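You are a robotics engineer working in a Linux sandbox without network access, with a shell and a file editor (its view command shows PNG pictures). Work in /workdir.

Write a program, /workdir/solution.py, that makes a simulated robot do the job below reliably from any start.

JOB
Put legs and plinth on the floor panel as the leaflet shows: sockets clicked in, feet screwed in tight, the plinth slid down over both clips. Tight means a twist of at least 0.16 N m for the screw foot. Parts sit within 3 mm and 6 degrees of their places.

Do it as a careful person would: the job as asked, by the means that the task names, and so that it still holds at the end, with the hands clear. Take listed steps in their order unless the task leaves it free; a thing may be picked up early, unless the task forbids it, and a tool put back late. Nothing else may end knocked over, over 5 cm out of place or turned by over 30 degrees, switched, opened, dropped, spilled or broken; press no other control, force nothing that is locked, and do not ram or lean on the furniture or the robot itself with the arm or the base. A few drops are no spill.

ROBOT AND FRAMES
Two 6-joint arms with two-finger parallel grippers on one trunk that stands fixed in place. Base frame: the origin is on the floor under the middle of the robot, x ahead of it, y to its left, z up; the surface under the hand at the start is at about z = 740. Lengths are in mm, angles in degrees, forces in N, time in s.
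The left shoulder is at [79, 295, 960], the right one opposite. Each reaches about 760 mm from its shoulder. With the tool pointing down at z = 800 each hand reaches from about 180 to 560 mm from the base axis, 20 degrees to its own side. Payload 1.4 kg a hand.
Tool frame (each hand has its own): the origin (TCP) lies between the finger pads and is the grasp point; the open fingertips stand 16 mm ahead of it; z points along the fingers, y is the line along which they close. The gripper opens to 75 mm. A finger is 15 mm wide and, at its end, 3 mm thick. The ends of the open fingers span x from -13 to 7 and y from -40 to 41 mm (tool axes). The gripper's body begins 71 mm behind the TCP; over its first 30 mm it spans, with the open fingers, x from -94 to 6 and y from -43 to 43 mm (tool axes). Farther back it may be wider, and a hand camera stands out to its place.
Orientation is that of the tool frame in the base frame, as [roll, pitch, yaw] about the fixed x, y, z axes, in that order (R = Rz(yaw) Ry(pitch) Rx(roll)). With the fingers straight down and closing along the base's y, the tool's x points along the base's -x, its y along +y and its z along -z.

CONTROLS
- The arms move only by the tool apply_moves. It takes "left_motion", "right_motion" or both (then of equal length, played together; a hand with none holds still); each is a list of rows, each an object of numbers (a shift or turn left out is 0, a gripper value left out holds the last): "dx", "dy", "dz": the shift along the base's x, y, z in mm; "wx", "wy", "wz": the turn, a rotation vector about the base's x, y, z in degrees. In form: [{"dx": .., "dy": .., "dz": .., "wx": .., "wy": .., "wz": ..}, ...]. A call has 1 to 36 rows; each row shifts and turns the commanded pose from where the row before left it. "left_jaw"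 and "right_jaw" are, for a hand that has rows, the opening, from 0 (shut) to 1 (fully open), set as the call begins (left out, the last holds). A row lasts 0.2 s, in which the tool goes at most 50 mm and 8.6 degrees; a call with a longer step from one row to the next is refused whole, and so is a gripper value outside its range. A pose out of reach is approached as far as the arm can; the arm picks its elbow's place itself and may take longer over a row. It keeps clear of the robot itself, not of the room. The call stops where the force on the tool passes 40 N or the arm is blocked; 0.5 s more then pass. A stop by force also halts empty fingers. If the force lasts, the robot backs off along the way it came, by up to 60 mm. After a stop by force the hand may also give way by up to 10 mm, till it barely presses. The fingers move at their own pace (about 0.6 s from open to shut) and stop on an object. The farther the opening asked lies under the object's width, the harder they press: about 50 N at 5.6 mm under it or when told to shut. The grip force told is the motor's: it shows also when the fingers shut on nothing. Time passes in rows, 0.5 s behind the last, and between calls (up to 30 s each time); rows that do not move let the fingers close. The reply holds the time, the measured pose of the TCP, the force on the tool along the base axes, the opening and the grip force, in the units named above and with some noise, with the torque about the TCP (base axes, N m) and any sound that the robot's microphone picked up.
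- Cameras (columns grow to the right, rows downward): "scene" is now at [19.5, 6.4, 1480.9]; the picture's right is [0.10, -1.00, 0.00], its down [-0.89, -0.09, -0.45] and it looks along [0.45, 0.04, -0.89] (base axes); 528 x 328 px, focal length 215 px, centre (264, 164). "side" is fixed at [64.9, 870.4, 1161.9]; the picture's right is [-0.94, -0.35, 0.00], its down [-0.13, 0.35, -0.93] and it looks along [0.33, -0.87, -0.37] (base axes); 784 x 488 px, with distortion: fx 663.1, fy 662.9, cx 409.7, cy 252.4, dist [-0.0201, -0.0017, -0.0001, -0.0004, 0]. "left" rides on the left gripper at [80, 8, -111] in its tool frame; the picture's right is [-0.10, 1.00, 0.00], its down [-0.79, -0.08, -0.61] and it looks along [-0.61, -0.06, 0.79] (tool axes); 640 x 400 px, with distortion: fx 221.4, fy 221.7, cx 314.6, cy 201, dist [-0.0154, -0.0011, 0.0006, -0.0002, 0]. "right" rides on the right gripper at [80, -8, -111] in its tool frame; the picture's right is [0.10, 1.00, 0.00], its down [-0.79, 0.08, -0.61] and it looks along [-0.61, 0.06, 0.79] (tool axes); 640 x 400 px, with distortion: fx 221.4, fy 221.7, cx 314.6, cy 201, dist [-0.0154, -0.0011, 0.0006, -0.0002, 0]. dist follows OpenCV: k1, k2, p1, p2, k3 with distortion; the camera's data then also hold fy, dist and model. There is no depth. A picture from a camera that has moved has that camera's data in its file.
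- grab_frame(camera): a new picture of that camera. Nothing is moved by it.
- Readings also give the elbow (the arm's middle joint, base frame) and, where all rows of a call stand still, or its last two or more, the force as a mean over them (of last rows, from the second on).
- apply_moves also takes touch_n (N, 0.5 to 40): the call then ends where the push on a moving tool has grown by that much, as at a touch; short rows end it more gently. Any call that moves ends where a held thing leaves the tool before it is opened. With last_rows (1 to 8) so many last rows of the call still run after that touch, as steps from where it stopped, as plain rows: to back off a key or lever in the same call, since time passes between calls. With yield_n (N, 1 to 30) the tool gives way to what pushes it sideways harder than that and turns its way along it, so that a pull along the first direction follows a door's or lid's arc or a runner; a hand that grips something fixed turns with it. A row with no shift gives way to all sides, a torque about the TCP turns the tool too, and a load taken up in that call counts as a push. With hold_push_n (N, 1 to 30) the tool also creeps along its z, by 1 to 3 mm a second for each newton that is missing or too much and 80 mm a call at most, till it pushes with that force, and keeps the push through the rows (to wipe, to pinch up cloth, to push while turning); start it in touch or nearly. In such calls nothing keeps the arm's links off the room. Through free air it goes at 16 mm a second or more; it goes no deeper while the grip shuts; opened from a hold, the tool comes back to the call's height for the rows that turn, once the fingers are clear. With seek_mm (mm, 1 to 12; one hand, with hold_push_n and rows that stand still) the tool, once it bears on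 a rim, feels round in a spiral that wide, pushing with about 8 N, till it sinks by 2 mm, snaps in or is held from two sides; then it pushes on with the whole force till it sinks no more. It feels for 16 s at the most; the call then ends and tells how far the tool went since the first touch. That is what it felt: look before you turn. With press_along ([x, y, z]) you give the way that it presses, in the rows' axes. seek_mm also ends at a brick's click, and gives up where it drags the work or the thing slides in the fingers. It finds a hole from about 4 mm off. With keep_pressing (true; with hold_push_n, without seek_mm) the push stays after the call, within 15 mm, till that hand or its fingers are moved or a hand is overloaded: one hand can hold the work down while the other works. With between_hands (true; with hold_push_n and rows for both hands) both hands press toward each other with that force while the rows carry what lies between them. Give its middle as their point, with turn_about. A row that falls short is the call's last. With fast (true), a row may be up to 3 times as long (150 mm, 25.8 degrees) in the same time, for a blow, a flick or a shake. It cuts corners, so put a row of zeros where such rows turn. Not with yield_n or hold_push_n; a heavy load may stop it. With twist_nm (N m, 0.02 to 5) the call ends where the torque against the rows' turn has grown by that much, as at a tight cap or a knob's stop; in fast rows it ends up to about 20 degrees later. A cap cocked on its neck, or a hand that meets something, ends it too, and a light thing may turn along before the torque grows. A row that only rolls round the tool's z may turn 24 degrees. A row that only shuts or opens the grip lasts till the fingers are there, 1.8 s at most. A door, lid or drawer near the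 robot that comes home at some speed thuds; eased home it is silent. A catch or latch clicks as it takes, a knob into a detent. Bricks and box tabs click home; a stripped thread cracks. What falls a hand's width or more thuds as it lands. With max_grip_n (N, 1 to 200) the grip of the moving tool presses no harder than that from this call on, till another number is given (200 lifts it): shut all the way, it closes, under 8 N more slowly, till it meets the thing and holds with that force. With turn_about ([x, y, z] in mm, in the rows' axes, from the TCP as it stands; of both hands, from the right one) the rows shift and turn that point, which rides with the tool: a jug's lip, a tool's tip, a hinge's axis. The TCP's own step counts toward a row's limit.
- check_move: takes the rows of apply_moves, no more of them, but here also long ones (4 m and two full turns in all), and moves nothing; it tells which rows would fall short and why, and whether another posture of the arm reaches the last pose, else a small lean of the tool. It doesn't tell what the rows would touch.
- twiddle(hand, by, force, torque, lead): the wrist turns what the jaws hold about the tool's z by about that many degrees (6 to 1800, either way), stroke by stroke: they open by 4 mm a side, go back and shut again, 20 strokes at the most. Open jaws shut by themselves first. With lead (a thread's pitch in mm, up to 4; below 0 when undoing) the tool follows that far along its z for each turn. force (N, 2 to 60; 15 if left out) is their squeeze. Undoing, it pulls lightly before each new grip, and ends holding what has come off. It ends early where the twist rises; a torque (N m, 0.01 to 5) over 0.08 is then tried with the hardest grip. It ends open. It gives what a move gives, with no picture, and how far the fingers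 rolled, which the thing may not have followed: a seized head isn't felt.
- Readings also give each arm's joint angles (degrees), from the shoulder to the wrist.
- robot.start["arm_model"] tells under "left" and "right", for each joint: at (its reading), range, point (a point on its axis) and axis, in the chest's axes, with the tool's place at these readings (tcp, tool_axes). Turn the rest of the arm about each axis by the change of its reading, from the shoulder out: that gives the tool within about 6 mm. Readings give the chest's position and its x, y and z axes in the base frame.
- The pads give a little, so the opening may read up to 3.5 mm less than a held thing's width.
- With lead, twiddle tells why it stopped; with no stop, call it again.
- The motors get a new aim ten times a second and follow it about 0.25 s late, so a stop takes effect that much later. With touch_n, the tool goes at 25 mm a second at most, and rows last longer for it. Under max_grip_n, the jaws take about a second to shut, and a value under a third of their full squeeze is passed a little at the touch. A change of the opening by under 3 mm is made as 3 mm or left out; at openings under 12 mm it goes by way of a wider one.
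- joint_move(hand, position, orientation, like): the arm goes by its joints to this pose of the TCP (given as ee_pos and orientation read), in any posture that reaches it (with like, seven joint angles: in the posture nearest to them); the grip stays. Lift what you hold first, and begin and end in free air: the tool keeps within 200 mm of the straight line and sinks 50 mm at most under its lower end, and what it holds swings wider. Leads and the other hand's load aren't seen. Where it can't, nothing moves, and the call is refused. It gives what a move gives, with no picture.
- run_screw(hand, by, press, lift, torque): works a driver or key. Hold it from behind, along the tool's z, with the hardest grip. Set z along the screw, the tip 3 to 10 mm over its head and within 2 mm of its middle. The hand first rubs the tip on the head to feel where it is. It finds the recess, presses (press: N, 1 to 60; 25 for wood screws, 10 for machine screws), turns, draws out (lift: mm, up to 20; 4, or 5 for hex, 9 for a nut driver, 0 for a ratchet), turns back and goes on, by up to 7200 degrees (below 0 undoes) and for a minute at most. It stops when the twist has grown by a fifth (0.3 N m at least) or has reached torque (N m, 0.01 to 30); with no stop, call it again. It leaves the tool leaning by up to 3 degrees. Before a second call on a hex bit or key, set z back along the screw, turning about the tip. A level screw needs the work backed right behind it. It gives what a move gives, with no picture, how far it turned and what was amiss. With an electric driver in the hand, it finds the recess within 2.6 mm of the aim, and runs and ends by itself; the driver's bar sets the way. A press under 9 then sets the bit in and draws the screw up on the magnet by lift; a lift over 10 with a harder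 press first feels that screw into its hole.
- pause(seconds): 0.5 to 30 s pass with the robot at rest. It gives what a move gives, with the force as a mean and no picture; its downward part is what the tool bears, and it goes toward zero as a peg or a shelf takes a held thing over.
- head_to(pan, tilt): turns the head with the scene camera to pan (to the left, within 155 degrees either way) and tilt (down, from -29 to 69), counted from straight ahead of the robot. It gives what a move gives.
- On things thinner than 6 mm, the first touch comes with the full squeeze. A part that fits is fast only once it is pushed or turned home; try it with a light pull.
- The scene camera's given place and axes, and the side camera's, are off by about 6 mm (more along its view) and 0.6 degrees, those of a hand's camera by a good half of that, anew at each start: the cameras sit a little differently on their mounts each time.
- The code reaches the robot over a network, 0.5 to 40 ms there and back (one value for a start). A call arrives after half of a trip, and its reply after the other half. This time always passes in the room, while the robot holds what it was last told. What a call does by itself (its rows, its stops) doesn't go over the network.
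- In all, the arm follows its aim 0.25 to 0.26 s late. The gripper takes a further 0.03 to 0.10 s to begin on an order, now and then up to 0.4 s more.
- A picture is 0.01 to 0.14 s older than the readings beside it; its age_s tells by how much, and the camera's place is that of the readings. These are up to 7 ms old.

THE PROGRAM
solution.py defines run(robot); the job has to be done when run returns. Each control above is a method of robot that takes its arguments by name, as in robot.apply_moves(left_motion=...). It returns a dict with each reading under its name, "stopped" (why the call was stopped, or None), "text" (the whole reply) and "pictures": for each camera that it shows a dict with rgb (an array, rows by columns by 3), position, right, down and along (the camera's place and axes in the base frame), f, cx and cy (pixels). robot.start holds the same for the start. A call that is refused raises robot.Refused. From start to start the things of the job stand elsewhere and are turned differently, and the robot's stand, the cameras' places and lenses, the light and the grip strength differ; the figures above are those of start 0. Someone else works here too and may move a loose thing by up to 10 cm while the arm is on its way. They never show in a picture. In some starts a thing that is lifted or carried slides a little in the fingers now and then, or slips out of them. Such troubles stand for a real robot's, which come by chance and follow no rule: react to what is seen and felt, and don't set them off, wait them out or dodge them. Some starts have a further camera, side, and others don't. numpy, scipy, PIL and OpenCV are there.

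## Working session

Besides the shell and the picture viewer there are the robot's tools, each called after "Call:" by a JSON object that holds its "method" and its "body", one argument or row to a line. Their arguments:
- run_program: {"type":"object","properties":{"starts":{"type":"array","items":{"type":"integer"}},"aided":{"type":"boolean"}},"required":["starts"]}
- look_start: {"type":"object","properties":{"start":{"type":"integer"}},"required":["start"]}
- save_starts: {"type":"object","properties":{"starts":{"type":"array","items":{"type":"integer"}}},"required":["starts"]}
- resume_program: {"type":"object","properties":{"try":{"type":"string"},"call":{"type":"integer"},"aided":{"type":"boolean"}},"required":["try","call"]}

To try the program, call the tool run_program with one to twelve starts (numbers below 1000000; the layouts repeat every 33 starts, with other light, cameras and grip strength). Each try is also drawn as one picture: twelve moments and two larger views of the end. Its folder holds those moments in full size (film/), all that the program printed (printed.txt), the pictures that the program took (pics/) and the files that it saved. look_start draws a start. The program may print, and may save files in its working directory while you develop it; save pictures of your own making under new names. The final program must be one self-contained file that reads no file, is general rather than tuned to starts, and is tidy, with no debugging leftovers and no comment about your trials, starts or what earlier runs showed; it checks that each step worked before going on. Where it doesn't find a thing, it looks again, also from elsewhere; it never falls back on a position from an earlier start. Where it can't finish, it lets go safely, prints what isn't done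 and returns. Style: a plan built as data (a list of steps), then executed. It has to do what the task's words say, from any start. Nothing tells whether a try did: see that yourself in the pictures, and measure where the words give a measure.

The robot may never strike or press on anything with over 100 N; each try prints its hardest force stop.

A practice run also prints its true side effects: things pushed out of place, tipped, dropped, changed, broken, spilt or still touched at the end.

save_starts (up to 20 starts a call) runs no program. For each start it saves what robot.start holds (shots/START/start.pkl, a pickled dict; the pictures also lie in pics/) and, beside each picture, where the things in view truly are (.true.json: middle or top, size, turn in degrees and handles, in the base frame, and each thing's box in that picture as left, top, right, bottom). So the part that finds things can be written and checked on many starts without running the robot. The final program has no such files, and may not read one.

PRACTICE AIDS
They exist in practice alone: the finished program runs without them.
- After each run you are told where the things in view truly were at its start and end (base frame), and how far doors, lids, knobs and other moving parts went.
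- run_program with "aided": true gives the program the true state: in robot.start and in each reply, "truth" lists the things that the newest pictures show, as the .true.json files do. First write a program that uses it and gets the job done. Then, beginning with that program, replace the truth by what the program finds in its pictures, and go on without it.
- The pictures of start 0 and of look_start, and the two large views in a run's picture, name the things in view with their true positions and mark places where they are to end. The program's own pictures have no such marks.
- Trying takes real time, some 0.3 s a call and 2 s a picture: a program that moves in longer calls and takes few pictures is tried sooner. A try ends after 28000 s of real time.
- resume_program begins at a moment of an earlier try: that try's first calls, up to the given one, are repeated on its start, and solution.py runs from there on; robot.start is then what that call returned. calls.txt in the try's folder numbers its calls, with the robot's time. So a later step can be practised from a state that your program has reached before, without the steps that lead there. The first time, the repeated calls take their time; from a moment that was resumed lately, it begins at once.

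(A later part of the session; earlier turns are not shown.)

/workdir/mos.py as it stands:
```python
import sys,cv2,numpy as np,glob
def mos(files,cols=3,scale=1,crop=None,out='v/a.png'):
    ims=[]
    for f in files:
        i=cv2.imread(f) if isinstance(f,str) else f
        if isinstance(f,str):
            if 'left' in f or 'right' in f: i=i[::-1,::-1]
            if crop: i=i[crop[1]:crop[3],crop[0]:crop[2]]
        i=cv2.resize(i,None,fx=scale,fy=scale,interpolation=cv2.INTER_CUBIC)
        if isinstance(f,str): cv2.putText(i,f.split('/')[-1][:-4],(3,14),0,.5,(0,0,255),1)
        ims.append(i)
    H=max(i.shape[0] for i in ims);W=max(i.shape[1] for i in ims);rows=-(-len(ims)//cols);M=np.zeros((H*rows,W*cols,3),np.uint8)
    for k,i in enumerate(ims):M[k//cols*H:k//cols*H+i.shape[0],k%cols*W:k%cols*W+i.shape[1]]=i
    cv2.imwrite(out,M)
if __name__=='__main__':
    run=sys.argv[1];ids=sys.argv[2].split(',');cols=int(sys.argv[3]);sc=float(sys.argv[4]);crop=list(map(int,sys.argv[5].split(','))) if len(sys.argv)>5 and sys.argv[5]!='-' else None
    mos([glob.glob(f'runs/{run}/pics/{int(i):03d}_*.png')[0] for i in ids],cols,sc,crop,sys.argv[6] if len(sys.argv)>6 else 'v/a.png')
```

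```bash
cd /workdir; cat src/45_room.py src/50_calibration.py src/55_finding.py src/60_grasps.py
```

```text
# ---------------------------------------------------------------- keeping clear

FAR = 40.0
BASE_PLATE = Shape([box((-200, 160), (-445, 445), (600, 882))], spacing=500)
LEAFLET = Shape([np.r_[box((0, 400), (-330, 330), (700,)), box((135, 400), (-330, 330), (1030,))]], spacing=500)
TRAY_CLUTTER_Z = 766.0


@functools.cache
def hand_points(opening):
    """Points on the fingertips, and on the rest of the hand."""
    tips = np.concatenate(both_fingers(surface_points(FINGER_TIP, 7), opening))
    finger = np.r_[surface_points(FINGER, 14), surface_points(FINGER_BACK, 16)]
    rest = [*both_fingers(finger[finger[:, 2] < -12], opening),
            surface_points(PALM, 26), surface_points(CAMERA_STALK, 22)]
    return tips, np.concatenate(rest)


def gaps(points, obstacles):
    """For each cloud of points (n x m x 3), how near it comes to the obstacles."""
    flat = points.reshape(-1, 3)
    least = np.full(len(flat), FAR * 2)
    for shape, place in obstacles:
        corners = carry(place, shape.corners)
        near = np.arange(len(flat))
        for axis in (2, 0, 1):
            values = flat[near, axis]
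            near = near[(values > corners[:, axis].min() - FAR * 2) & (values < corners[:, axis].max() + FAR * 2)]
        if len(near):
            least[near] = np.minimum(least[near], shape.distance(carry(inverse(place), flat[near])))
    return least.reshape(points.shape[:-1]).min(-1)


def clearance(arm, joints, opening, obstacles):
    """How far the fingertips, and how far hand and forearm, keep from table and obstacles."""
    tools, (_, elbow, knuckle, wrist) = (lambda t, p: (t, p.swapaxes(0, 1)))(*arm.build.links(joints))
    tips, rest = (carry(tools, points) for points in hand_points(round(opening)))
    links = np.stack([wrist, wrist + 45 * tools[:, :3, 2], knuckle, (2 * knuckle + elbow) / 3], 1)
    tip_gap = np.minimum(gaps(tips, obstacles), tips[..., 2].min(1) - TABLE_Z)
    rest_gap = np.minimum(gaps(rest, obstacles), rest[..., 2].min(1) - TRAY_CLUTTER_Z + 8)
    link_gap = np.minimum(gaps(links, obstacles), links[..., 2].min(1) - TRAY_CLUTTER_Z) - 42
    return np.minimum(tip_gap, FAR), np.minimum(np.minimum(rest_gap, link_gap), FAR - 5)


def lifted(arm, joints, level):
    """Joints that bring the tool up to a level: straight up while it reaches, then by the shoulder."""
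    tool = arm.build.tool(joints)
    rise = max(0.0, level - tool[2, 3])
    for share in (1, 0.75, 0.5, 0.25, 0):
        result = arm.build.joints(raised(tool, rise * share))
        if joint_room(result) > 2:
            break
    lever = np.hypot(tool[0, 3] - 80, tool[1, 3] - 300 * arm.side)
    return result - np.degrees(rise * (1 - share) / lever) * np.eye(6)[1]


def joint_path(arm, stops, mm=36, degrees=7):
    path = []
    for a, b in zip(stops, stops[1:]):
        poses = arm.build.tool(np.linspace(a, b, 7))
        count = 6 * max(np.linalg.norm(step_to(p, q).reshape(2, 3), axis=1).dot([1 / mm, 0]).clip(
            np.linalg.norm(step_to(p, q)[3:]) / degrees) for p, q in zip(poses, poses[1:]))
        path += list(np.linspace(a, b, math.ceil(count) + 1)[1:])
    return np.array(path or [stops[-1]])


def eased(start, path):
    """The path with a gentle start and end, and a moment at rest."""
    path = np.r_[[start], path]
    count = len(path) - 1
    times = [0.3, *np.arange(0.9, count - 0.9), count - 0.55, count - 0.15, count, count]
    return np.array([np.interp(times, range(count + 1), column) for column in path.T]).T


def route(arm, goal, obstacles, load=None, margin=18):
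    """A path of joint readings to the goal, as low as it can go clear of everything."""
    options = []
    for level in (0, 860, 890, 920, 950, 980, 1020):
        stops = [arm.aim, lifted(arm, arm.aim, level), lifted(arm, goal, level), goal]
        path = np.r_[[arm.aim], joint_path(arm, stops, 14, 4)]
        room = np.minimum(*clearance(arm, path, arm.opening, obstacles))
        if load is not None:
            points = carry(arm.build.tool(path), load)
            room = np.minimum(room, np.minimum(gaps(points, obstacles), points[..., 2].min(1) - TRAY_CLUTTER_Z))
        places = arm.build.tool(path)[:, :3, 3]
        aside = np.linalg.norm(places[:, None, :2] - places[[0, -1], :2], axis=2)
        wanted = np.minimum(margin, (room[[0, -1]] - 2 + 0.3 * aside).min(1))
        options.append(((room - wanted).min(), level, stops))
        if options[-1][0] >= 0:
            break
    return eased(arm.aim, joint_path(arm, max(options)[2]))
# ---------------------------------------------------------------- the panel as a yardstick

BORDER = np.concatenate([carry(yawed(a), np.c_[np.full(9, 149.5), np.linspace(-135, 135, 9), np.zeros(9)])
                         for a in range(0, 360, 90)])
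OUTWARD = np.repeat([yawed(a)[:3, 0] for a in range(0, 360, 90)], 9, axis=0)


def brightness(view, points):
    """Logarithm of the blue value, in which the white panel stands out most from wood."""
    pixels = view.project(points)
    return np.where(view.inside(pixels), np.log(sample(view.image, pixels)[..., 2] + 5), np.nan)


def outline_score(view, places):
    """For many panel poses: how much paler the picture is just inside the outline than outside."""
    outside = brightness(view, carry(places, BORDER + 20 * OUTWARD))
    score = 0
    for inset in (4, 14):
        contrast = brightness(view, carry(places, BORDER - inset * OUTWARD)) - outside
        score = score + np.nan_to_num(np.clip(contrast, -0.1, 0.2)).mean(-1) / 0.4
    return score


def hole_score(view, places):
    """For one or many panel poses: how dark the picture is where they have the holes."""
    around = brightness(view, carry(places, (HOLES[:, None] + ring(11, 0, 6)).reshape(-1, 3)))
    around = np.sort(around.reshape(*around.shape[:-1], len(HOLES), 6))[..., 1]
    return np.nan_to_num(np.clip(around - brightness(view, carry(places, HOLES)), 0, 0.4)).mean(-1) / 0.4


def find_panel(view):
    """The panel's pose in the head camera's picture, but for quarter turns."""
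    spots = box(range(260, 700, 10), range(-260, 270, 10), (PANEL_Z,))
    places = np.concatenate([shifted(np.tile(yawed(yaw), (len(spots), 1, 1)), spots) for yaw in range(-45, 45, 5)])
    scores = outline_score(view, places)
    fits = [fit_edges(PANEL, places[k], [view], (10, 10, 0.1, 0.1, 0.1, 5), (3, 3, 2)) for k in np.argsort(-scores)[:5]]
    best = max(fits, key=lambda fit: fit.support)
    return best.place if scores.max() > 0.45 and best.support > 0.25 else None


class Calibration:
    """Finds both arms' errors, and the panel's place, from hand pictures of the panel."""

    def __init__(self, arms, panel):
        self.arms, self.first_panel, self.sightings = arms, panel, []
        self.spread = np.r_[Build.SPREAD, Build.SPREAD, 8, 8, 2]
        self.values = np.zeros(len(self.spread))
        self.covariance = np.diag(self.spread ** 2)
        self.random = np.random.default_rng(0)

    def unpack(self, values):
        x, y, yaw = values[-3:]
        builds = {arm: arm.build.with_errors(errors) for arm, errors in zip(self.arms, np.split(values[:-3], 2))}
        return builds, nudged(self.first_panel, np.array([x, y, 0, 0, 0, yaw]))

    @property
    def panel(self):
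        return self.unpack(self.values)[1]

    def viewpoints(self, arm, obstacles, count):
        """Postures, as unlike as may be, from which the hand's camera sees most of the panel."""
        middle = self.panel[0, 3]
        low, high = (max(235, middle - 260), -100, 890, -70, -20, -35), (middle + 40, 330, 1000, 70, 40, 35)
        draws = self.random.uniform(low, high, (3000, 6))
        tools = np.array([shifted(pointing(*d[3:]), d[:3] * (1, arm.side, 1)) for d in draws])
        joints = arm.build.joints(tools)
        joints = joints[joint_room(joints) > 6]
        joints = joints[np.minimum(*clearance(arm, joints, FULL_OPENING, obstacles)) >= 30]
        marks = carry(self.panel, np.r_[HOLES, BORDER[::2]])
        shares = []
        for q in joints:
            tool = arm.build.tool(q)
            local = carry(inverse(tool @ arm.build.mount), marks)
            shown = (np.abs(local[:, :2]) < local[:, 2:] * (1.25, 0.8)).all(1)
            shown &= ~hand_shape(75).hides(carry(inverse(tool), marks), arm.build.mount[:3, 3], 3)
            steepness = (carry(tool, arm.build.mount[:3, 3])[2] - PANEL_Z) / np.linalg.norm(local, axis=1)
            shares.append(shown @ steepness)
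        joints = joints[np.argsort(shares)[::-1][:max(40, len(joints) // 4)]]
        chosen = [joints[0]]
        while len(chosen) < count:
            chosen.append(joints[np.linalg.norm(joints[:, None] - chosen, axis=2).min(1).argmax()])
        ordered = [chosen.pop(0)]
        while chosen:
            ordered.append(chosen.pop(int(np.linalg.norm(chosen - ordered[-1], axis=1).argmin())))
        return ordered

    def sight(self, view):
        """Fit the panel in a hand picture, from wherever the errors not yet known may have put it."""
        draws = map(self.unpack, self.random.multivariate_normal(self.values, self.covariance, 60))
        steps = [step_to(self.panel, view.camera @ inverse(builds[view.arm].camera(view.joints)) @ panel)
                 for builds, panel in draws]
        covariance = 2 * np.cov(np.transpose(steps)) + np.diag([3, 3, 3, 0.5, 0.5, 0.5]) ** 2
        options = []
        for quarter in map(yawed, range(0, 360, 360 if self.sightings else 90)):
            starts = scatter_search(lambda places: outline_score(view, places) + hole_score(view, places),
                                    self.panel @ quarter, covariance, 800)
            for start in starts[::2]:
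                fit = fit_edges(PANEL, start, [view], (20, 6), (6, 4, 3, 2, 2, 2))
                options.append((fit.support + hole_score(view, fit.place), len(options), fit, quarter))
        merit, _, fit, quarter = max(options)
        if fit.support < 0.5 or fit.seen < 80 or merit < (0.9 if self.sightings else 1.3):
            return None
        self.first_panel = self.first_panel @ quarter
        return fit

    def add(self, view):
        fit = self.sight(view)
        if fit:
            doubt = np.linalg.inv(fit.information + 1e-3 * np.eye(6)) + np.diag([0.3] * 3 + [0.08] * 3) ** 2
            self.sightings.append((view, view.camera, fit.place, np.linalg.cholesky(np.linalg.inv(doubt)).T))
            self.solve()
        return fit

    def misfit(self, values):
        builds, panel = self.unpack(values)
        misses = [weight @ step_to(place, camera @ inverse(builds[view.arm].camera(view.joints)) @ panel)
                  for view, camera, place, weight in self.sightings]
        return np.concatenate([*misses, values / self.spread])

    def solve(self):
        result = least_squares(self.misfit, self.values, loss="cauchy", f_scale=3, x_scale=self.spread, max_nfev=8)
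        self.values, self.covariance = result.x, np.linalg.inv(result.jac.T @ result.jac)
        for arm, build in self.unpack(self.values)[0].items():
            arm.build = build
# ---------------------------------------------------------------- finding loose parts


def soft(value, width):
    return np.clip(0.5 + value / width, 0, 1)


def panel_white(views, panel):
    points = carry(panel, box(range(-120, 121, 20), range(-120, 121, 20), (0,)))
    values = [sample(v.image, v.project(points))[v.inside(v.project(points)) & ~v.hidden(points)] for v in views]
    return np.median(np.concatenate(values), axis=0)


def colour_maps(view):
    """How much each pixel has each kind's colour (0 to 1), and where the hand isn't in the way."""
    if not hasattr(view, "maps"):
        red, green, blue = np.moveaxis(np.log((view.image + 8) / (view.arm.white + 8)), 2, 0)
        blueness = cv2.GaussianBlur(blue - red, (0, 0), 1.0)
        neutral = soft(blueness + 0.17 - 0.06 * np.minimum(green + 0.8, 0), 0.12) * soft(0.3 - blueness, 0.15)
        free = np.ones(green.shape, np.float32)
        shape, tool = view.covers[0]
        for solid in shape.solids:
            cv2.fillConvexPoly(free, cv2.convexHull(view.project(carry(tool, solid)).round().astype(np.int32)), 0)
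        view.maps = {
            "dark": neutral * soft(-0.85 - green, 0.3),
            "grey": neutral * soft(-0.25 - green, 0.15) * (0.5 + 0.5 * soft(green + 1.2, 0.3)),
            "blue": soft(blueness - 0.1, 0.12) * soft(-0.4 - green, 0.2),
            "orange": soft(red - green - 0.45, 0.15) * soft(-blueness - 0.7, 0.25),
            "free": cv2.erode(free, np.ones((7, 7), np.uint8), borderValue=0),
        }
    return view.maps


def colour_at(view, colour, points):
    """The colour's value at points, and the weight that each value deserves."""
    maps, pixels = colour_maps(view), view.project(points)
    return sample(maps[colour].astype(np.float32), pixels), sample(maps["free"], pixels) * view.inside(pixels)


def colour_peaks(colour, views, panel):
    """Spots over the table that have the colour from all sides, the strongest first."""
    axes = np.arange(170, panel[0, 3] + 300, 7), np.arange(-640, 660, 7), np.arange(TABLE_Z + 7, 850, 14)
    points = np.stack(np.meshgrid(*axes, indexing="ij"), -1)
    total, weight = np.zeros(points.shape[:3]), np.full(points.shape[:3], 0.15)
    for view in views:
        value, free = colour_at(view, colour, points)
        free *= (300 / np.linalg.norm(points - view.camera[:3, 3], axis=-1)) ** 2
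        total, weight = total + value * free, weight + free
    filled = ndimage.gaussian_filter((total / weight) ** 3, (1.3, 1.3, 0.5))
    column = filled.max(2)
    peaks = np.argwhere((column == ndimage.maximum_filter(column, 7)) & (column > 0.1))
    peaks = sorted(map(tuple, peaks), key=lambda peak: -column[peak])
    return [points[peak][filled[peak].argmax()] for peak in peaks]


def best_views(views, point, count):
    """The nearest views that show a point."""
    around = point + box((-20, 20), (-20, 20), (0,))
    merits = [colour_at(v, "free", around)[1].mean() / np.linalg.norm(v.camera[:3, 3] - point) for v in views]
    return [views[k] for k in np.argsort(merits)[::-1][:count] if merits[k] > 0]


def contour_score(kind, places, views, band):
    """For many poses: how well the kind's colour lies just inside the outline and not outside."""
    shape = kind.shape
    points, first, second = (a[::3] for a in (shape.points, shape.first, shape.second))
    total, weight = np.zeros(len(places)), np.full(len(places), 3.0)
    for view in views:
        eyes = carry(inverse(places), [view.camera[:3, 3]])[:, 0]
        facing = [eyes @ normals.T > (points * normals).sum(1) for normals in (first, second)]
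        which, edge = np.nonzero(facing[0] ^ facing[1])
        outward = unit(np.cross(points[edge] - eyes[which], shape.tangents[::3][edge]))
        outward *= band * np.sign((outward * (first + second)[edge]).sum(1))[:, None]
        pairs = carry(places[which], np.stack([points[edge] - 0.7 * outward, points[edge] + outward], 1))
        values, free = colour_at(view, kind.colour, pairs)
        free = free.min(1) * shape.lengths[::3][edge]
        total += np.bincount(which, free * (values[:, 0] - 0.6 * values[:, 1]), len(places))
        weight += np.bincount(which, 0.8 * free + 0.2 * shape.lengths[::3][edge], len(places))
    return total / weight


def lowest(kind, places):
    return carry(places, kind.shape.corners)[..., 2].min(-1)


def resting_poses(kind, spot, count):
    """Random poses in which a part of the kind could rest about a spot."""
    random = np.random.default_rng(0)
    shares, least, greatest = np.array(kind.rests, float).T
    rest = random.choice(len(shares), count, p=shares / shares.sum())
    spin = random.choice((0, 180), count) if kind is PLINTHS else random.uniform(0, 360, count)
    angles = np.c_[random.uniform(0, 360, count), random.uniform(least[rest], greatest[rest]), spin]
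    places = np.tile(np.eye(4), (count, 1, 1))
    places[:, :3, :3] = Rotation.from_euler("ZXZ", angles, True).as_matrix()
    reach = np.ptp(kind.shape.corners, axis=0) / 5
    places[:, :3, 3] = spot - places[:, :3, :3] @ kind.middle
    places[:, :3, 3] += (places[:, :3, :3] @ random.normal(0, reach, (count, 3))[..., None])[..., 0]
    places[:, 2, 3] += random.choice((TABLE_Z, TRAY_Z, TRAY_Z, PANEL_Z), count) - lowest(kind, places)
    return places


def look_alikes(kind, place):
    """Poses of a part that fill about the same room as this one."""
    turns = {TUBES: [(0, 0, 0), (180, 0, 0)], PLINTHS: [(0, 0, 0), (180, 0, 0), (0, 180, 0), (0, 0, 180)],
             SOCKETS: [(0, 0, 0), (0, 0, 90)]}.get(kind, [(0, 0, 0)])
    centre = pose((0, BOARD / 2, 50) if kind is PLINTHS else kind.middle)
    return [place @ centre @ pose(rotation=t) @ inverse(centre) for t in turns]


def fit_near(kind, spot, views, others=()):
    """The best fit of a part of the kind about a spot, and how well its colour agrees."""
    views = best_views(views, spot, 5)
    size = np.ptp(kind.shape.corners, axis=0).max()
    random = np.random.default_rng(0)
    places = resting_poses(kind, spot, 1200)
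    for level, keep in enumerate((40, 20, 10, 6)):
        scores = contour_score(kind, places, views[:4], size / 12 * 0.75 ** level + 1)
        scores -= np.clip(np.abs(lowest(kind, places) - TRAY_Z) - 11, 0, None) / 40
        places = places[np.argsort(-scores)[:keep]]
        if scores.max() < 0.2:
            return Fit(places[0], 0.0, np.zeros((6, 6)), 0.0), 0.0
        if keep > 6:
            steps = random.normal(0, np.repeat([size / 16 + 1, 700 / size], 3) * 0.55 ** level, (400, 6))
            centred = places[np.arange(400) % keep] @ pose(kind.middle)
            places = np.r_[places, nudged(centred, steps) @ pose(-kind.middle)]
    starts = [start for place in places[[0, 2, 5]] for start in look_alikes(kind, place)]
    fits = [fit_edges(kind.shape, start, views[:3], (8, 12), (4, 3, 3, 2), others) for start in starts]
    fit = fit_edges(kind.shape, max(fits, key=lambda f: f.support).place, views, (8, 12), (3, 2, 2), others)
    return fit, contour_score(kind, fit.place[None], views, 2.5)[0]


def overlap(kind, place, obstacles):
    """The share of a part's edges that would lie inside other things."""
    points = carry(place, kind.shape.points[::4])
    return np.mean(gaps(points[:, None], obstacles) < 0.5)


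def find_parts(wanted, views, panel, known):
    """Fits of loose parts, at most so many of each kind as wanted says, apart from the known things."""
    found = []
    for colour in {kind.colour for kind in wanted}:
        kinds = [kind for kind in wanted if kind.colour == colour]
        spots = [s for s in colour_peaks(colour, views, panel) if gaps(s[None, None], known)[0] > 3]
        for spot in spots[:3 * sum(wanted[kind] for kind in kinds) + 2]:
            sure = [(kind.shape, fit.place) for merit, kind, fit in found if merit > 1.05]
            if gaps(spot[None, None], sure)[0] > 3:
                for kind in kinds:
                    fit, agreement = fit_near(kind, spot, views, known)
                    found.append((fit.support + agreement, kind, fit))
    chosen = []
    for merit, kind, fit in sorted(found, key=lambda entry: -entry[0]):
        taken = [*known, *((k.shape, f.place) for k, f, _ in chosen)]
        if merit > 0.7 and sum(k is kind for k, _, _ in chosen) < wanted[kind] and overlap(kind, fit.place, taken) < 0.1:
            chosen.append((kind, fit, merit))
    return chosen
# ---------------------------------------------------------------- grasps


@dataclass(eq=False)
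class Grasps:
    """Tool poses in a part's frame, the part's width between the fingers, and what speaks against each."""

    tools: np.ndarray
    widths: np.ndarray
    costs: np.ndarray


def grasp_set(*groups):
    """Each group: width, cost, how far ahead of the TCP the point lies, and (point, yaw, pitch) triples."""
    entries = [(pose(point) @ pointing(yaw, pitch) @ pose((0, 0, -ahead)), width, cost + abs(pitch) / 30)
               for width, cost, ahead, triples in groups for point, yaw, pitch in triples]
    return Grasps(*map(np.array, zip(*entries)))


def on_axis(height, yaws, pitches, tip_corner=0):
    return [((0, 0, height + tip_corner * abs(math.sin(math.radians(pitch)))), yaw, pitch)
            for yaw in yaws for pitch in pitches]


ALL_ROUND = range(0, 360, 10)
LEANS = range(-30, 61, 5)
GRASPS = {
    SOCKETS: grasp_set((40, 0, 16, on_axis(PLATE + 3, ALL_ROUND, LEANS, 6))),
    TUBES: grasp_set((33, 0, 6, on_axis(66, ALL_ROUND, range(-35, 100, 5)))),
    CLIPS: grasp_set((42, 0, 16, on_axis(3, [side + a for side in (90, 270) for a in range(-50, 51, 10)], LEANS, 5))),
    FEET: grasp_set((54, 0, 16, on_axis(FOOT_HEIGHT - DISC, ALL_ROUND, LEANS, 5))),
    PLINTHS: grasp_set(*((BOARD, abs(x) / 15, 0, [((x, BOARD / 2, 80), yaw, pitch) for yaw in (0, 180) for pitch in LEANS])
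                         for x in range(-40, 41, 20))),
}


def opening_for(width):
    return min(FULL_OPENING, width + 22)


def hover_of(tools, lift):
    return raised(tools, lift) @ pose((0, 0, -30))


def grasp_costs(arm, grasps, place, obstacles, lift, chosen=None):
    """For each grasp on a part at that place: how awkward it is for the arm (inf: it can't be done)."""
    costs = np.full(len(grasps.costs), np.inf)
    tools = place @ grasps.tools
    stages = [arm.build.joints(t) for t in (tools, raised(tools, lift), hover_of(tools, lift))]
    room = np.min([joint_room(joints) for joints in stages], axis=0)
    usable = (room > 4) & (tools[:, 2, 2] < 0.1) & (True if chosen is None else chosen)
    for width in np.unique(grasps.widths[usable]):
        some = usable & (grasps.widths == width)
        tips, rest = np.min([clearance(arm, joints[some], opening_for(width), obstacles) for joints in stages], axis=0)
        joints = stages[0][some]
        awkward = (np.abs(joints[:, 4] - 90) / 60) ** 2 + (joints[:, 5] / 110) ** 2 + 12 / room[some]
        awkward += np.clip(50 - joints[:, 2], 0, None) / 15 + 6 / np.maximum(tips + 2, 1) + 25 / np.maximum(rest, 1)
        costs[some] = np.where((tips > 0.5) & (rest > 4), awkward, np.inf)
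    return costs
```

```bash
cd /workdir; cat harness.py e1.py exlib.py e3.py dev.py
```

```text
import os, pickle, threading, time, traceback, sys
np.set_printoptions(precision=2, suppress=True, linewidth=170)
def watchdog(sec):
    t = threading.Timer(sec, lambda: os._exit(3)); t.daemon = True; t.start()
LOGF = []
def log(*a):
    if not LOGF: LOGF.append(open('log.txt', 'w'))
    print(*a, file=LOGF[0], flush=True)
class Spy:
    """logs calls; keeps truth"""
    def __init__(s, r): s.r = r; s.start = r.start; s.Refused = r.Refused; s.n = 0; s.calls = []; s.truth = list(r.start.get('truth') or [])
    def __getattr__(s, k):
        f = getattr(s.r, k)
        def g(**a):
            d = f(**a); s.n += 1
            if d.get('truth'): s.truth = d['truth']
            s.calls.append((k, a, {x: y for x, y in d.items() if x != 'pictures'}))
            return d
        return g
def run(robot):
    watchdog(1200); robot = Spy(robot); t0 = time.time()
    arms = [Arm(robot, 'left', 1), Arm(robot, 'right', -1)]
    slab = (Shape([box((150, 900), (-700, 700), (700, 855))], spacing=900), pose())
    obs = [slab, (BASE_PLATE, pose())]
    def park(a): a.play(route(a, a.build.joints(shifted(pointing(20 * a.side, 5), (270, 430 * a.side, 960))), obs), 75)
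    for a in arms: park(a)
    robot.head_to(pan=0, tilt=62)
    sv = View(robot.grab_frame(camera='scene')['pictures']['scene'])
    panel = find_panel(sv); print('panel', panel[:3, 3], heading(panel[:, 0]))
    cal = Calibration(arms, panel); obs.append((LEAFLET, pose((panel[0, 3] + 230, panel[1, 3], 0))))
    V = []; sup = []
    try:
      for a in arms:
        for q in cal.viewpoints(a, obs, 8):
            ok = a.play(route(a, q, obs)); v = a.look(); v.n = robot.n; V.append(v); t1 = time.time(); f = cal.add(v); sup.append(round(float(f.support), 2) if f else 0)
            log(a.name, robot.n, ok, q, f and (f.support, f.seen, step_to(cal.panel, f.place)), time.time() - t1)
        for x, y, z, yaw, pitch in [(470, 230, 930, 0, 25), (360, 230, 920, 0, 0), (260, 240, 930, 0, -12), (270, 450, 930, 10, -12), (370, 450, 920, 0, 0), (470, 430, 930, 0, 25)]:
            q = a.build.joints(shifted(pointing(yaw * a.side, pitch), (x, y * a.side, z))); log('survey', joint_room(q))
            ok = a.play(route(a, q, obs)); v = a.look(); v.n = robot.n; V.append(v)
        park(a)
    finally:
        print(sup, cal.panel[:3, 3], heading(cal.panel[:, 0]), 'rms', np.sqrt((cal.misfit(cal.values)[:-37] ** 2).mean()), 't', round(time.time() - t0), robot.calls[-1][2].get('time'))
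        log(cal.values)
        pickle.dump(dict(values=cal.values, panel=cal.panel, mounts=[a.build.stated_mount for a in arms], views=[(v.arm.name, v.n, v.joints, v.opening) for v in V]), open('state.pkl', 'wb'))
class X:
    """experiment rig: loads calibration + parts of this start"""
    def __init__(s, robot, state=None):
        s.robot = robot; n = int(os.getcwd().split('start')[-1].split('_')[0]) if state is None else 0
        st = pickle.load(open(f'/workdir/runs/008_start{n}/state.pkl', 'rb')); s.panel = st['panel']
        s.arms = [Arm(robot, 'left', 1), Arm(robot, 'right', -1)]
        for a, e in zip(s.arms, np.split(st['values'][:-3], 2)): a.build = a.build.with_errors(e)
        K = {k.name: k for k in KINDS}
        s.parts = [[K[k], p] for k, p in pickle.load(open(f'/workdir/runs/008_start{n}/parts.pkl', 'rb'))]
        s.held = None; s.V = []
    def obs(s, but=None): return [(PANEL, s.panel), (BASE_PLATE, pose()), (LEAFLET, pose((s.panel[0, 3] + 230, s.panel[1, 3], 0)))] + [(p[0].shape, p[1]) for p in s.parts if p is not but]
    def park(s, a): a.play(route(a, a.build.joints(shifted(pointing(20 * a.side, 5), (270, 430 * a.side, 960))), s.obs()), 75)
    def look(s, a):
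        v = a.look(); s.V.append((a.name, s.robot.n, v.joints, v.opening)); return v
    def rep(s, a, tag, ref=None):
        e = step_to(ref, a.tool) if ref is not None else a.tool[:3, 3]
        t = [l for l in a.reply['text'].split('\n') if not l.startswith(('left_', 'right_', 'chest', 'head', 'time', 'left joints', 'right joints'))]
        log(f'{tag} #{s.robot.n}', e.round(1), 'lag', step_to(a.tool, a.aimed).round(1), 'F', a.force, 'T', a.torque, 'o', a.opening, *t)
    def choose(s, a, part, goals, lift, extra=0):
        G = GRASPS[part[0]]; o = s.obs(part); c0 = grasp_costs(a, G, part[1], o, 30) + G.costs + extra
        c = np.array([c0 + grasp_costs(a, G, g, o, lift, np.isfinite(c0)) for g in goals]); i, k = np.unravel_index(c.argmin(), c.shape)
        log('choose', part[0].name, c.min(), np.isfinite(c).sum(), turn_of(part[1] @ G.tools[k] @ DOWN)); return k, goals[i]
    def pick(s, a, part, k):
        G = GRASPS[part[0]]; g = G.tools[k]; o = s.obs(part)
        a.play(route(a, a.build.joints(hover_of(part[1] @ g, 30)), s.obs()), opening_for(G.widths[k]))
        v = s.look(a); f = fit_edges(part[0].shape, part[1], [v], (5, 5, 1.5, 2, 2, 8), others=o); log('refit', round(f.support, 2), step_to(part[1], f.place)); part[1] = f.place
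        T = part[1] @ g; a.line(raised(T, 30)); a.play(eased(a.aim, a.straight(raised(T, 3), 10))); a.settle(T); s.rep(a, 'at grasp', T)
        a.set_fingers(0); s.rep(a, 'shut', T); s.held = inverse(a.tool) @ part[1]; s.held[1, 3] = inverse(g)[1, 3]
        a.line(raised(a.aimed, 40), 12); s.part = part
    def carry_to(s, a, place):
        a.play(route(a, a.build.joints(place @ inverse(s.held)), s.obs(s.part), carry(s.held, s.part[0].shape.points[::5])))
    def measure(s, a, goal_rel, tag='see', loose=1):
        v = s.look(a); part = s.part; place = v.tool @ s.held; o = [(p[0].shape, p[1]) for p in s.parts if p is not part]
        fh = fit_edges(part[0].shape, place, [v], doubt(np.array((2, .7, 2, 1, 3, 4)) * loose, v.tool), (5, 4, 3, 2, 2, 2), o)
        fp = fit_edges(PANEL, s.panel, [v], (3, .5), (5, 4, 3, 2, 2, 2), o + [(part[0].shape, fh.place)])
        goal = fp.place @ goal_rel
        log(f'{tag} #{s.robot.n} held {fh.support:.2f}', step_to(s.held, inverse(v.tool) @ fh.place).round(1), f'panel {fp.support:.2f}', step_to(s.panel @ goal_rel, goal).round(1), 'ERR', step_to(goal, fh.place).round(1))
        s.held = inverse(v.tool) @ fh.place; return goal
    def save(s):
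        pickle.dump(dict(values=np.r_[s.arms[0].build.errors, s.arms[1].build.errors, 0, 0, 0], panel=s.panel, mounts=[a.build.stated_mount for a in s.arms], views=s.V, calls=s.robot.calls, parts=[(k.name, p) for k, p in s.parts]), open('state.pkl', 'wb'))
    def align(s, a, rel, h0):
        g = s.panel @ rel
        s.carry_to(a, raised(g, h0 + 18)); g = s.measure(a, rel)
        a.play(eased(a.aim, a.straight(raised(g, h0 + 7) @ inverse(s.held), 6)))
        g = s.measure(a, rel, loose=.4); T = g @ inverse(s.held); a.settle(raised(T, h0 + 4), 1.0, 2); s.rep(a, 'hover', T)
        return g, T
    def search(s, a, g, T, h0, radii=(4, 7, 10, 10), yaws=(1, 2, 3, 5), load=3.5, sunk=2.5):
        a.line(raised(a.aimed, h0 - 2 - step_to(T, a.tool)[2]), 2); s.rep(a, 'touch', T)
        A = a.aimed @ s.held; P = g[:3, 3] + UP * h0; dq = a.build.strain(a.joints, P, -load * UP); log('dq', dq)
        a.play([a.aim + dq * f for f in (.3, .6, 1, 1)]); s.rep(a, 'load', T); r0 = 0
        for r1, y in zip(radii, yaws):
            if step_to(T, a.tool)[2] < h0 - sunk: break
            t = np.arange(1, 34); r = np.r_[np.linspace(r0, r1, 31), r1 * .6, r1 * .2]
            st = np.c_[r * np.cos(t * .7), r * np.sin(t * .7), 0 * t, 0 * t, 0 * t, y * np.sin(t * .41) * np.minimum(1, (34 - t) / 5)]
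            a.play(a.build.joints(nudged(A, np.r_[st, np.zeros((1, 6))]) @ inverse(s.held)) + dq); s.rep(a, f'spiral{r1}', T); r0 = max(0, r1 - 2)
        return step_to(T, a.tool)[2] < h0 - sunk
    def press(s, a, g, T, forces, lower=True):
        here = a.tool; base = a.build.joints(shifted(here, UP * (T[2, 3] - here[2, 3]))); P = (here @ s.held)[:3, 3]
        for f in forces:
            q = base + a.build.strain(base, P, -f * UP); ok = a.play(joint_path(a, [a.aim, q], 12, 3)); s.rep(a, f'press{f}', T)
            if not ok or 'heard' in a.reply['text']: break
    def release(s, a, T, w):
        a.play(joint_path(a, [a.aim, a.joints], 25, 5)); a.play([a.joints]); s.rep(a, 'unload', T); a.set_fingers(w); s.rep(a, 'open', T); a.line(raised(a.aimed, 50))
def run(robot):
    watchdog(2500); robot = Spy(robot); x = X(robot); a = x.arms[0]
    try:
        x.park(x.arms[1])
        socks = [p for p in x.parts if p[0] is SOCKETS]
        for leg, part in zip((1, 0, 3, 2), sorted(socks, key=lambda p: tilt_of(p[1]))):
            rels = [pose((*LEG_PLACES[leg], 0), (0, 0, y)) for y in (0, 180)]
            k, g = x.choose(a, part, [x.panel @ r for r in rels], 20); rel = inverse(x.panel) @ g
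            x.pick(a, part, k); g, T = x.align(a, rel, 10)
            ok = x.search(a, g, T, 10); x.measure(a, rel, loose=.4)
            if ok: x.press(a, g, T, (8, 14, 20, 25, 30, 34, 38))
            x.release(a, T, 60); part[1] = x.panel @ rel; x.look(a)
        x.park(a)
    except Exception: log(traceback.format_exc())
    x.save()
import glob,pickle,sys,json,time,warnings
def load(upto='99'):
    g={'__name__':'sol'};import types;m=types.ModuleType('sol');sys.modules['sol']=m
    for f in sorted(glob.glob('/workdir/src/*.py')):
        if f.split('/')[-1][:2]<=upto: exec(compile(open(f).read(),f,'exec'),m.__dict__)
    return m
S=load();globals().update({k:v for k,v in S.__dict__.items() if not k.startswith('__')})
import numpy as np,cv2
np.set_printoptions(precision=2,suppress=True,linewidth=170)
from mos import mos
def draw(v,items,scale=3,pad=25,others=(),gamma=.7,size=None):
    uv=np.concatenate([v.project(carry(T,s.points[v.open_edges(s,T,others)])) for s,T in items])
    if len(uv)==0: return np.zeros((50,50,3),np.uint8)
    a=np.maximum(uv.min(0)-pad,0).astype(int);b=(uv.max(0)+pad).astype(int)
    im=(255*(v.image[a[1]:b[1],a[0]:b[0],::-1]/255)**gamma).clip(0,255).astype(np.uint8)
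    if size: scale=size/max(im.shape[:2])
    im=cv2.resize(im,None,fx=scale,fy=scale,interpolation=cv2.INTER_CUBIC)
    for p in ((uv-a+.5)*scale-.5): cv2.circle(im,(int(round(p[0])),int(round(p[1]))),1 if scale>2 else 0,(0,0,255),-1)
    return np.ascontiguousarray(im[::-1,::-1]) if v.image.shape[1]==640 else im
def picture(run,n,cam):
    d=json.load(open(f'/workdir/runs/{run}/pics/{n:03d}_{cam}.json'));d['rgb']=cv2.imread(f'/workdir/runs/{run}/pics/{n:03d}_{cam}.png')[...,::-1];return d
def load_run(run):
    import tr
    st=pickle.load(open(f'/workdir/runs/{run}/state.pkl','rb'))
    arms=[Arm.__new__(Arm),Arm.__new__(Arm)]
    for k,(a,n,s) in enumerate(zip(arms,('left','right'),(1,-1))):
        a.name,a.side=n,s;a.build=Build(s,st['mounts'][k],np.resize(np.r_[np.split(st['values'][:-3],2)[k],0,0,0,0],21))
    V=[]
    N=[n for n,c in piclist(run) if c in('left','right')]
    for (h,_,q,o),n in zip(st['views'],N):
        v=View(picture(run,n,h));v.joints,v.opening,v.arm,v.n=q,o,arms[h=='right'],n;V.append(v.arm.place_camera(v))
    return arms,st,V
def piclist(run): return sorted((int(f.split('/')[-1].split('_')[0]),f.split('_')[-1][:-4]) for f in glob.glob(f'/workdir/runs/{run}/pics/*.png') if '/000_' not in f)
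def more_views(run,arms,opening=75):
    V=[]
    for n,c in piclist(run):
        if c in('left','right'):
            a=arms[c=='right'];v=View(picture(run,n,c));v.joints=read_joints(a.side,v.stated@inverse(a.build.stated_mount));v.opening,v.arm,v.n=opening,a,n;V.append(a.place_camera(v))
    return V
def near(V,p,d=330): return [v for v in V if np.linalg.norm(v.camera[:3,3]-p)<d and v.inside(v.project(np.array(p,float))) and not v.hidden(np.array([p],float))[0]]
```

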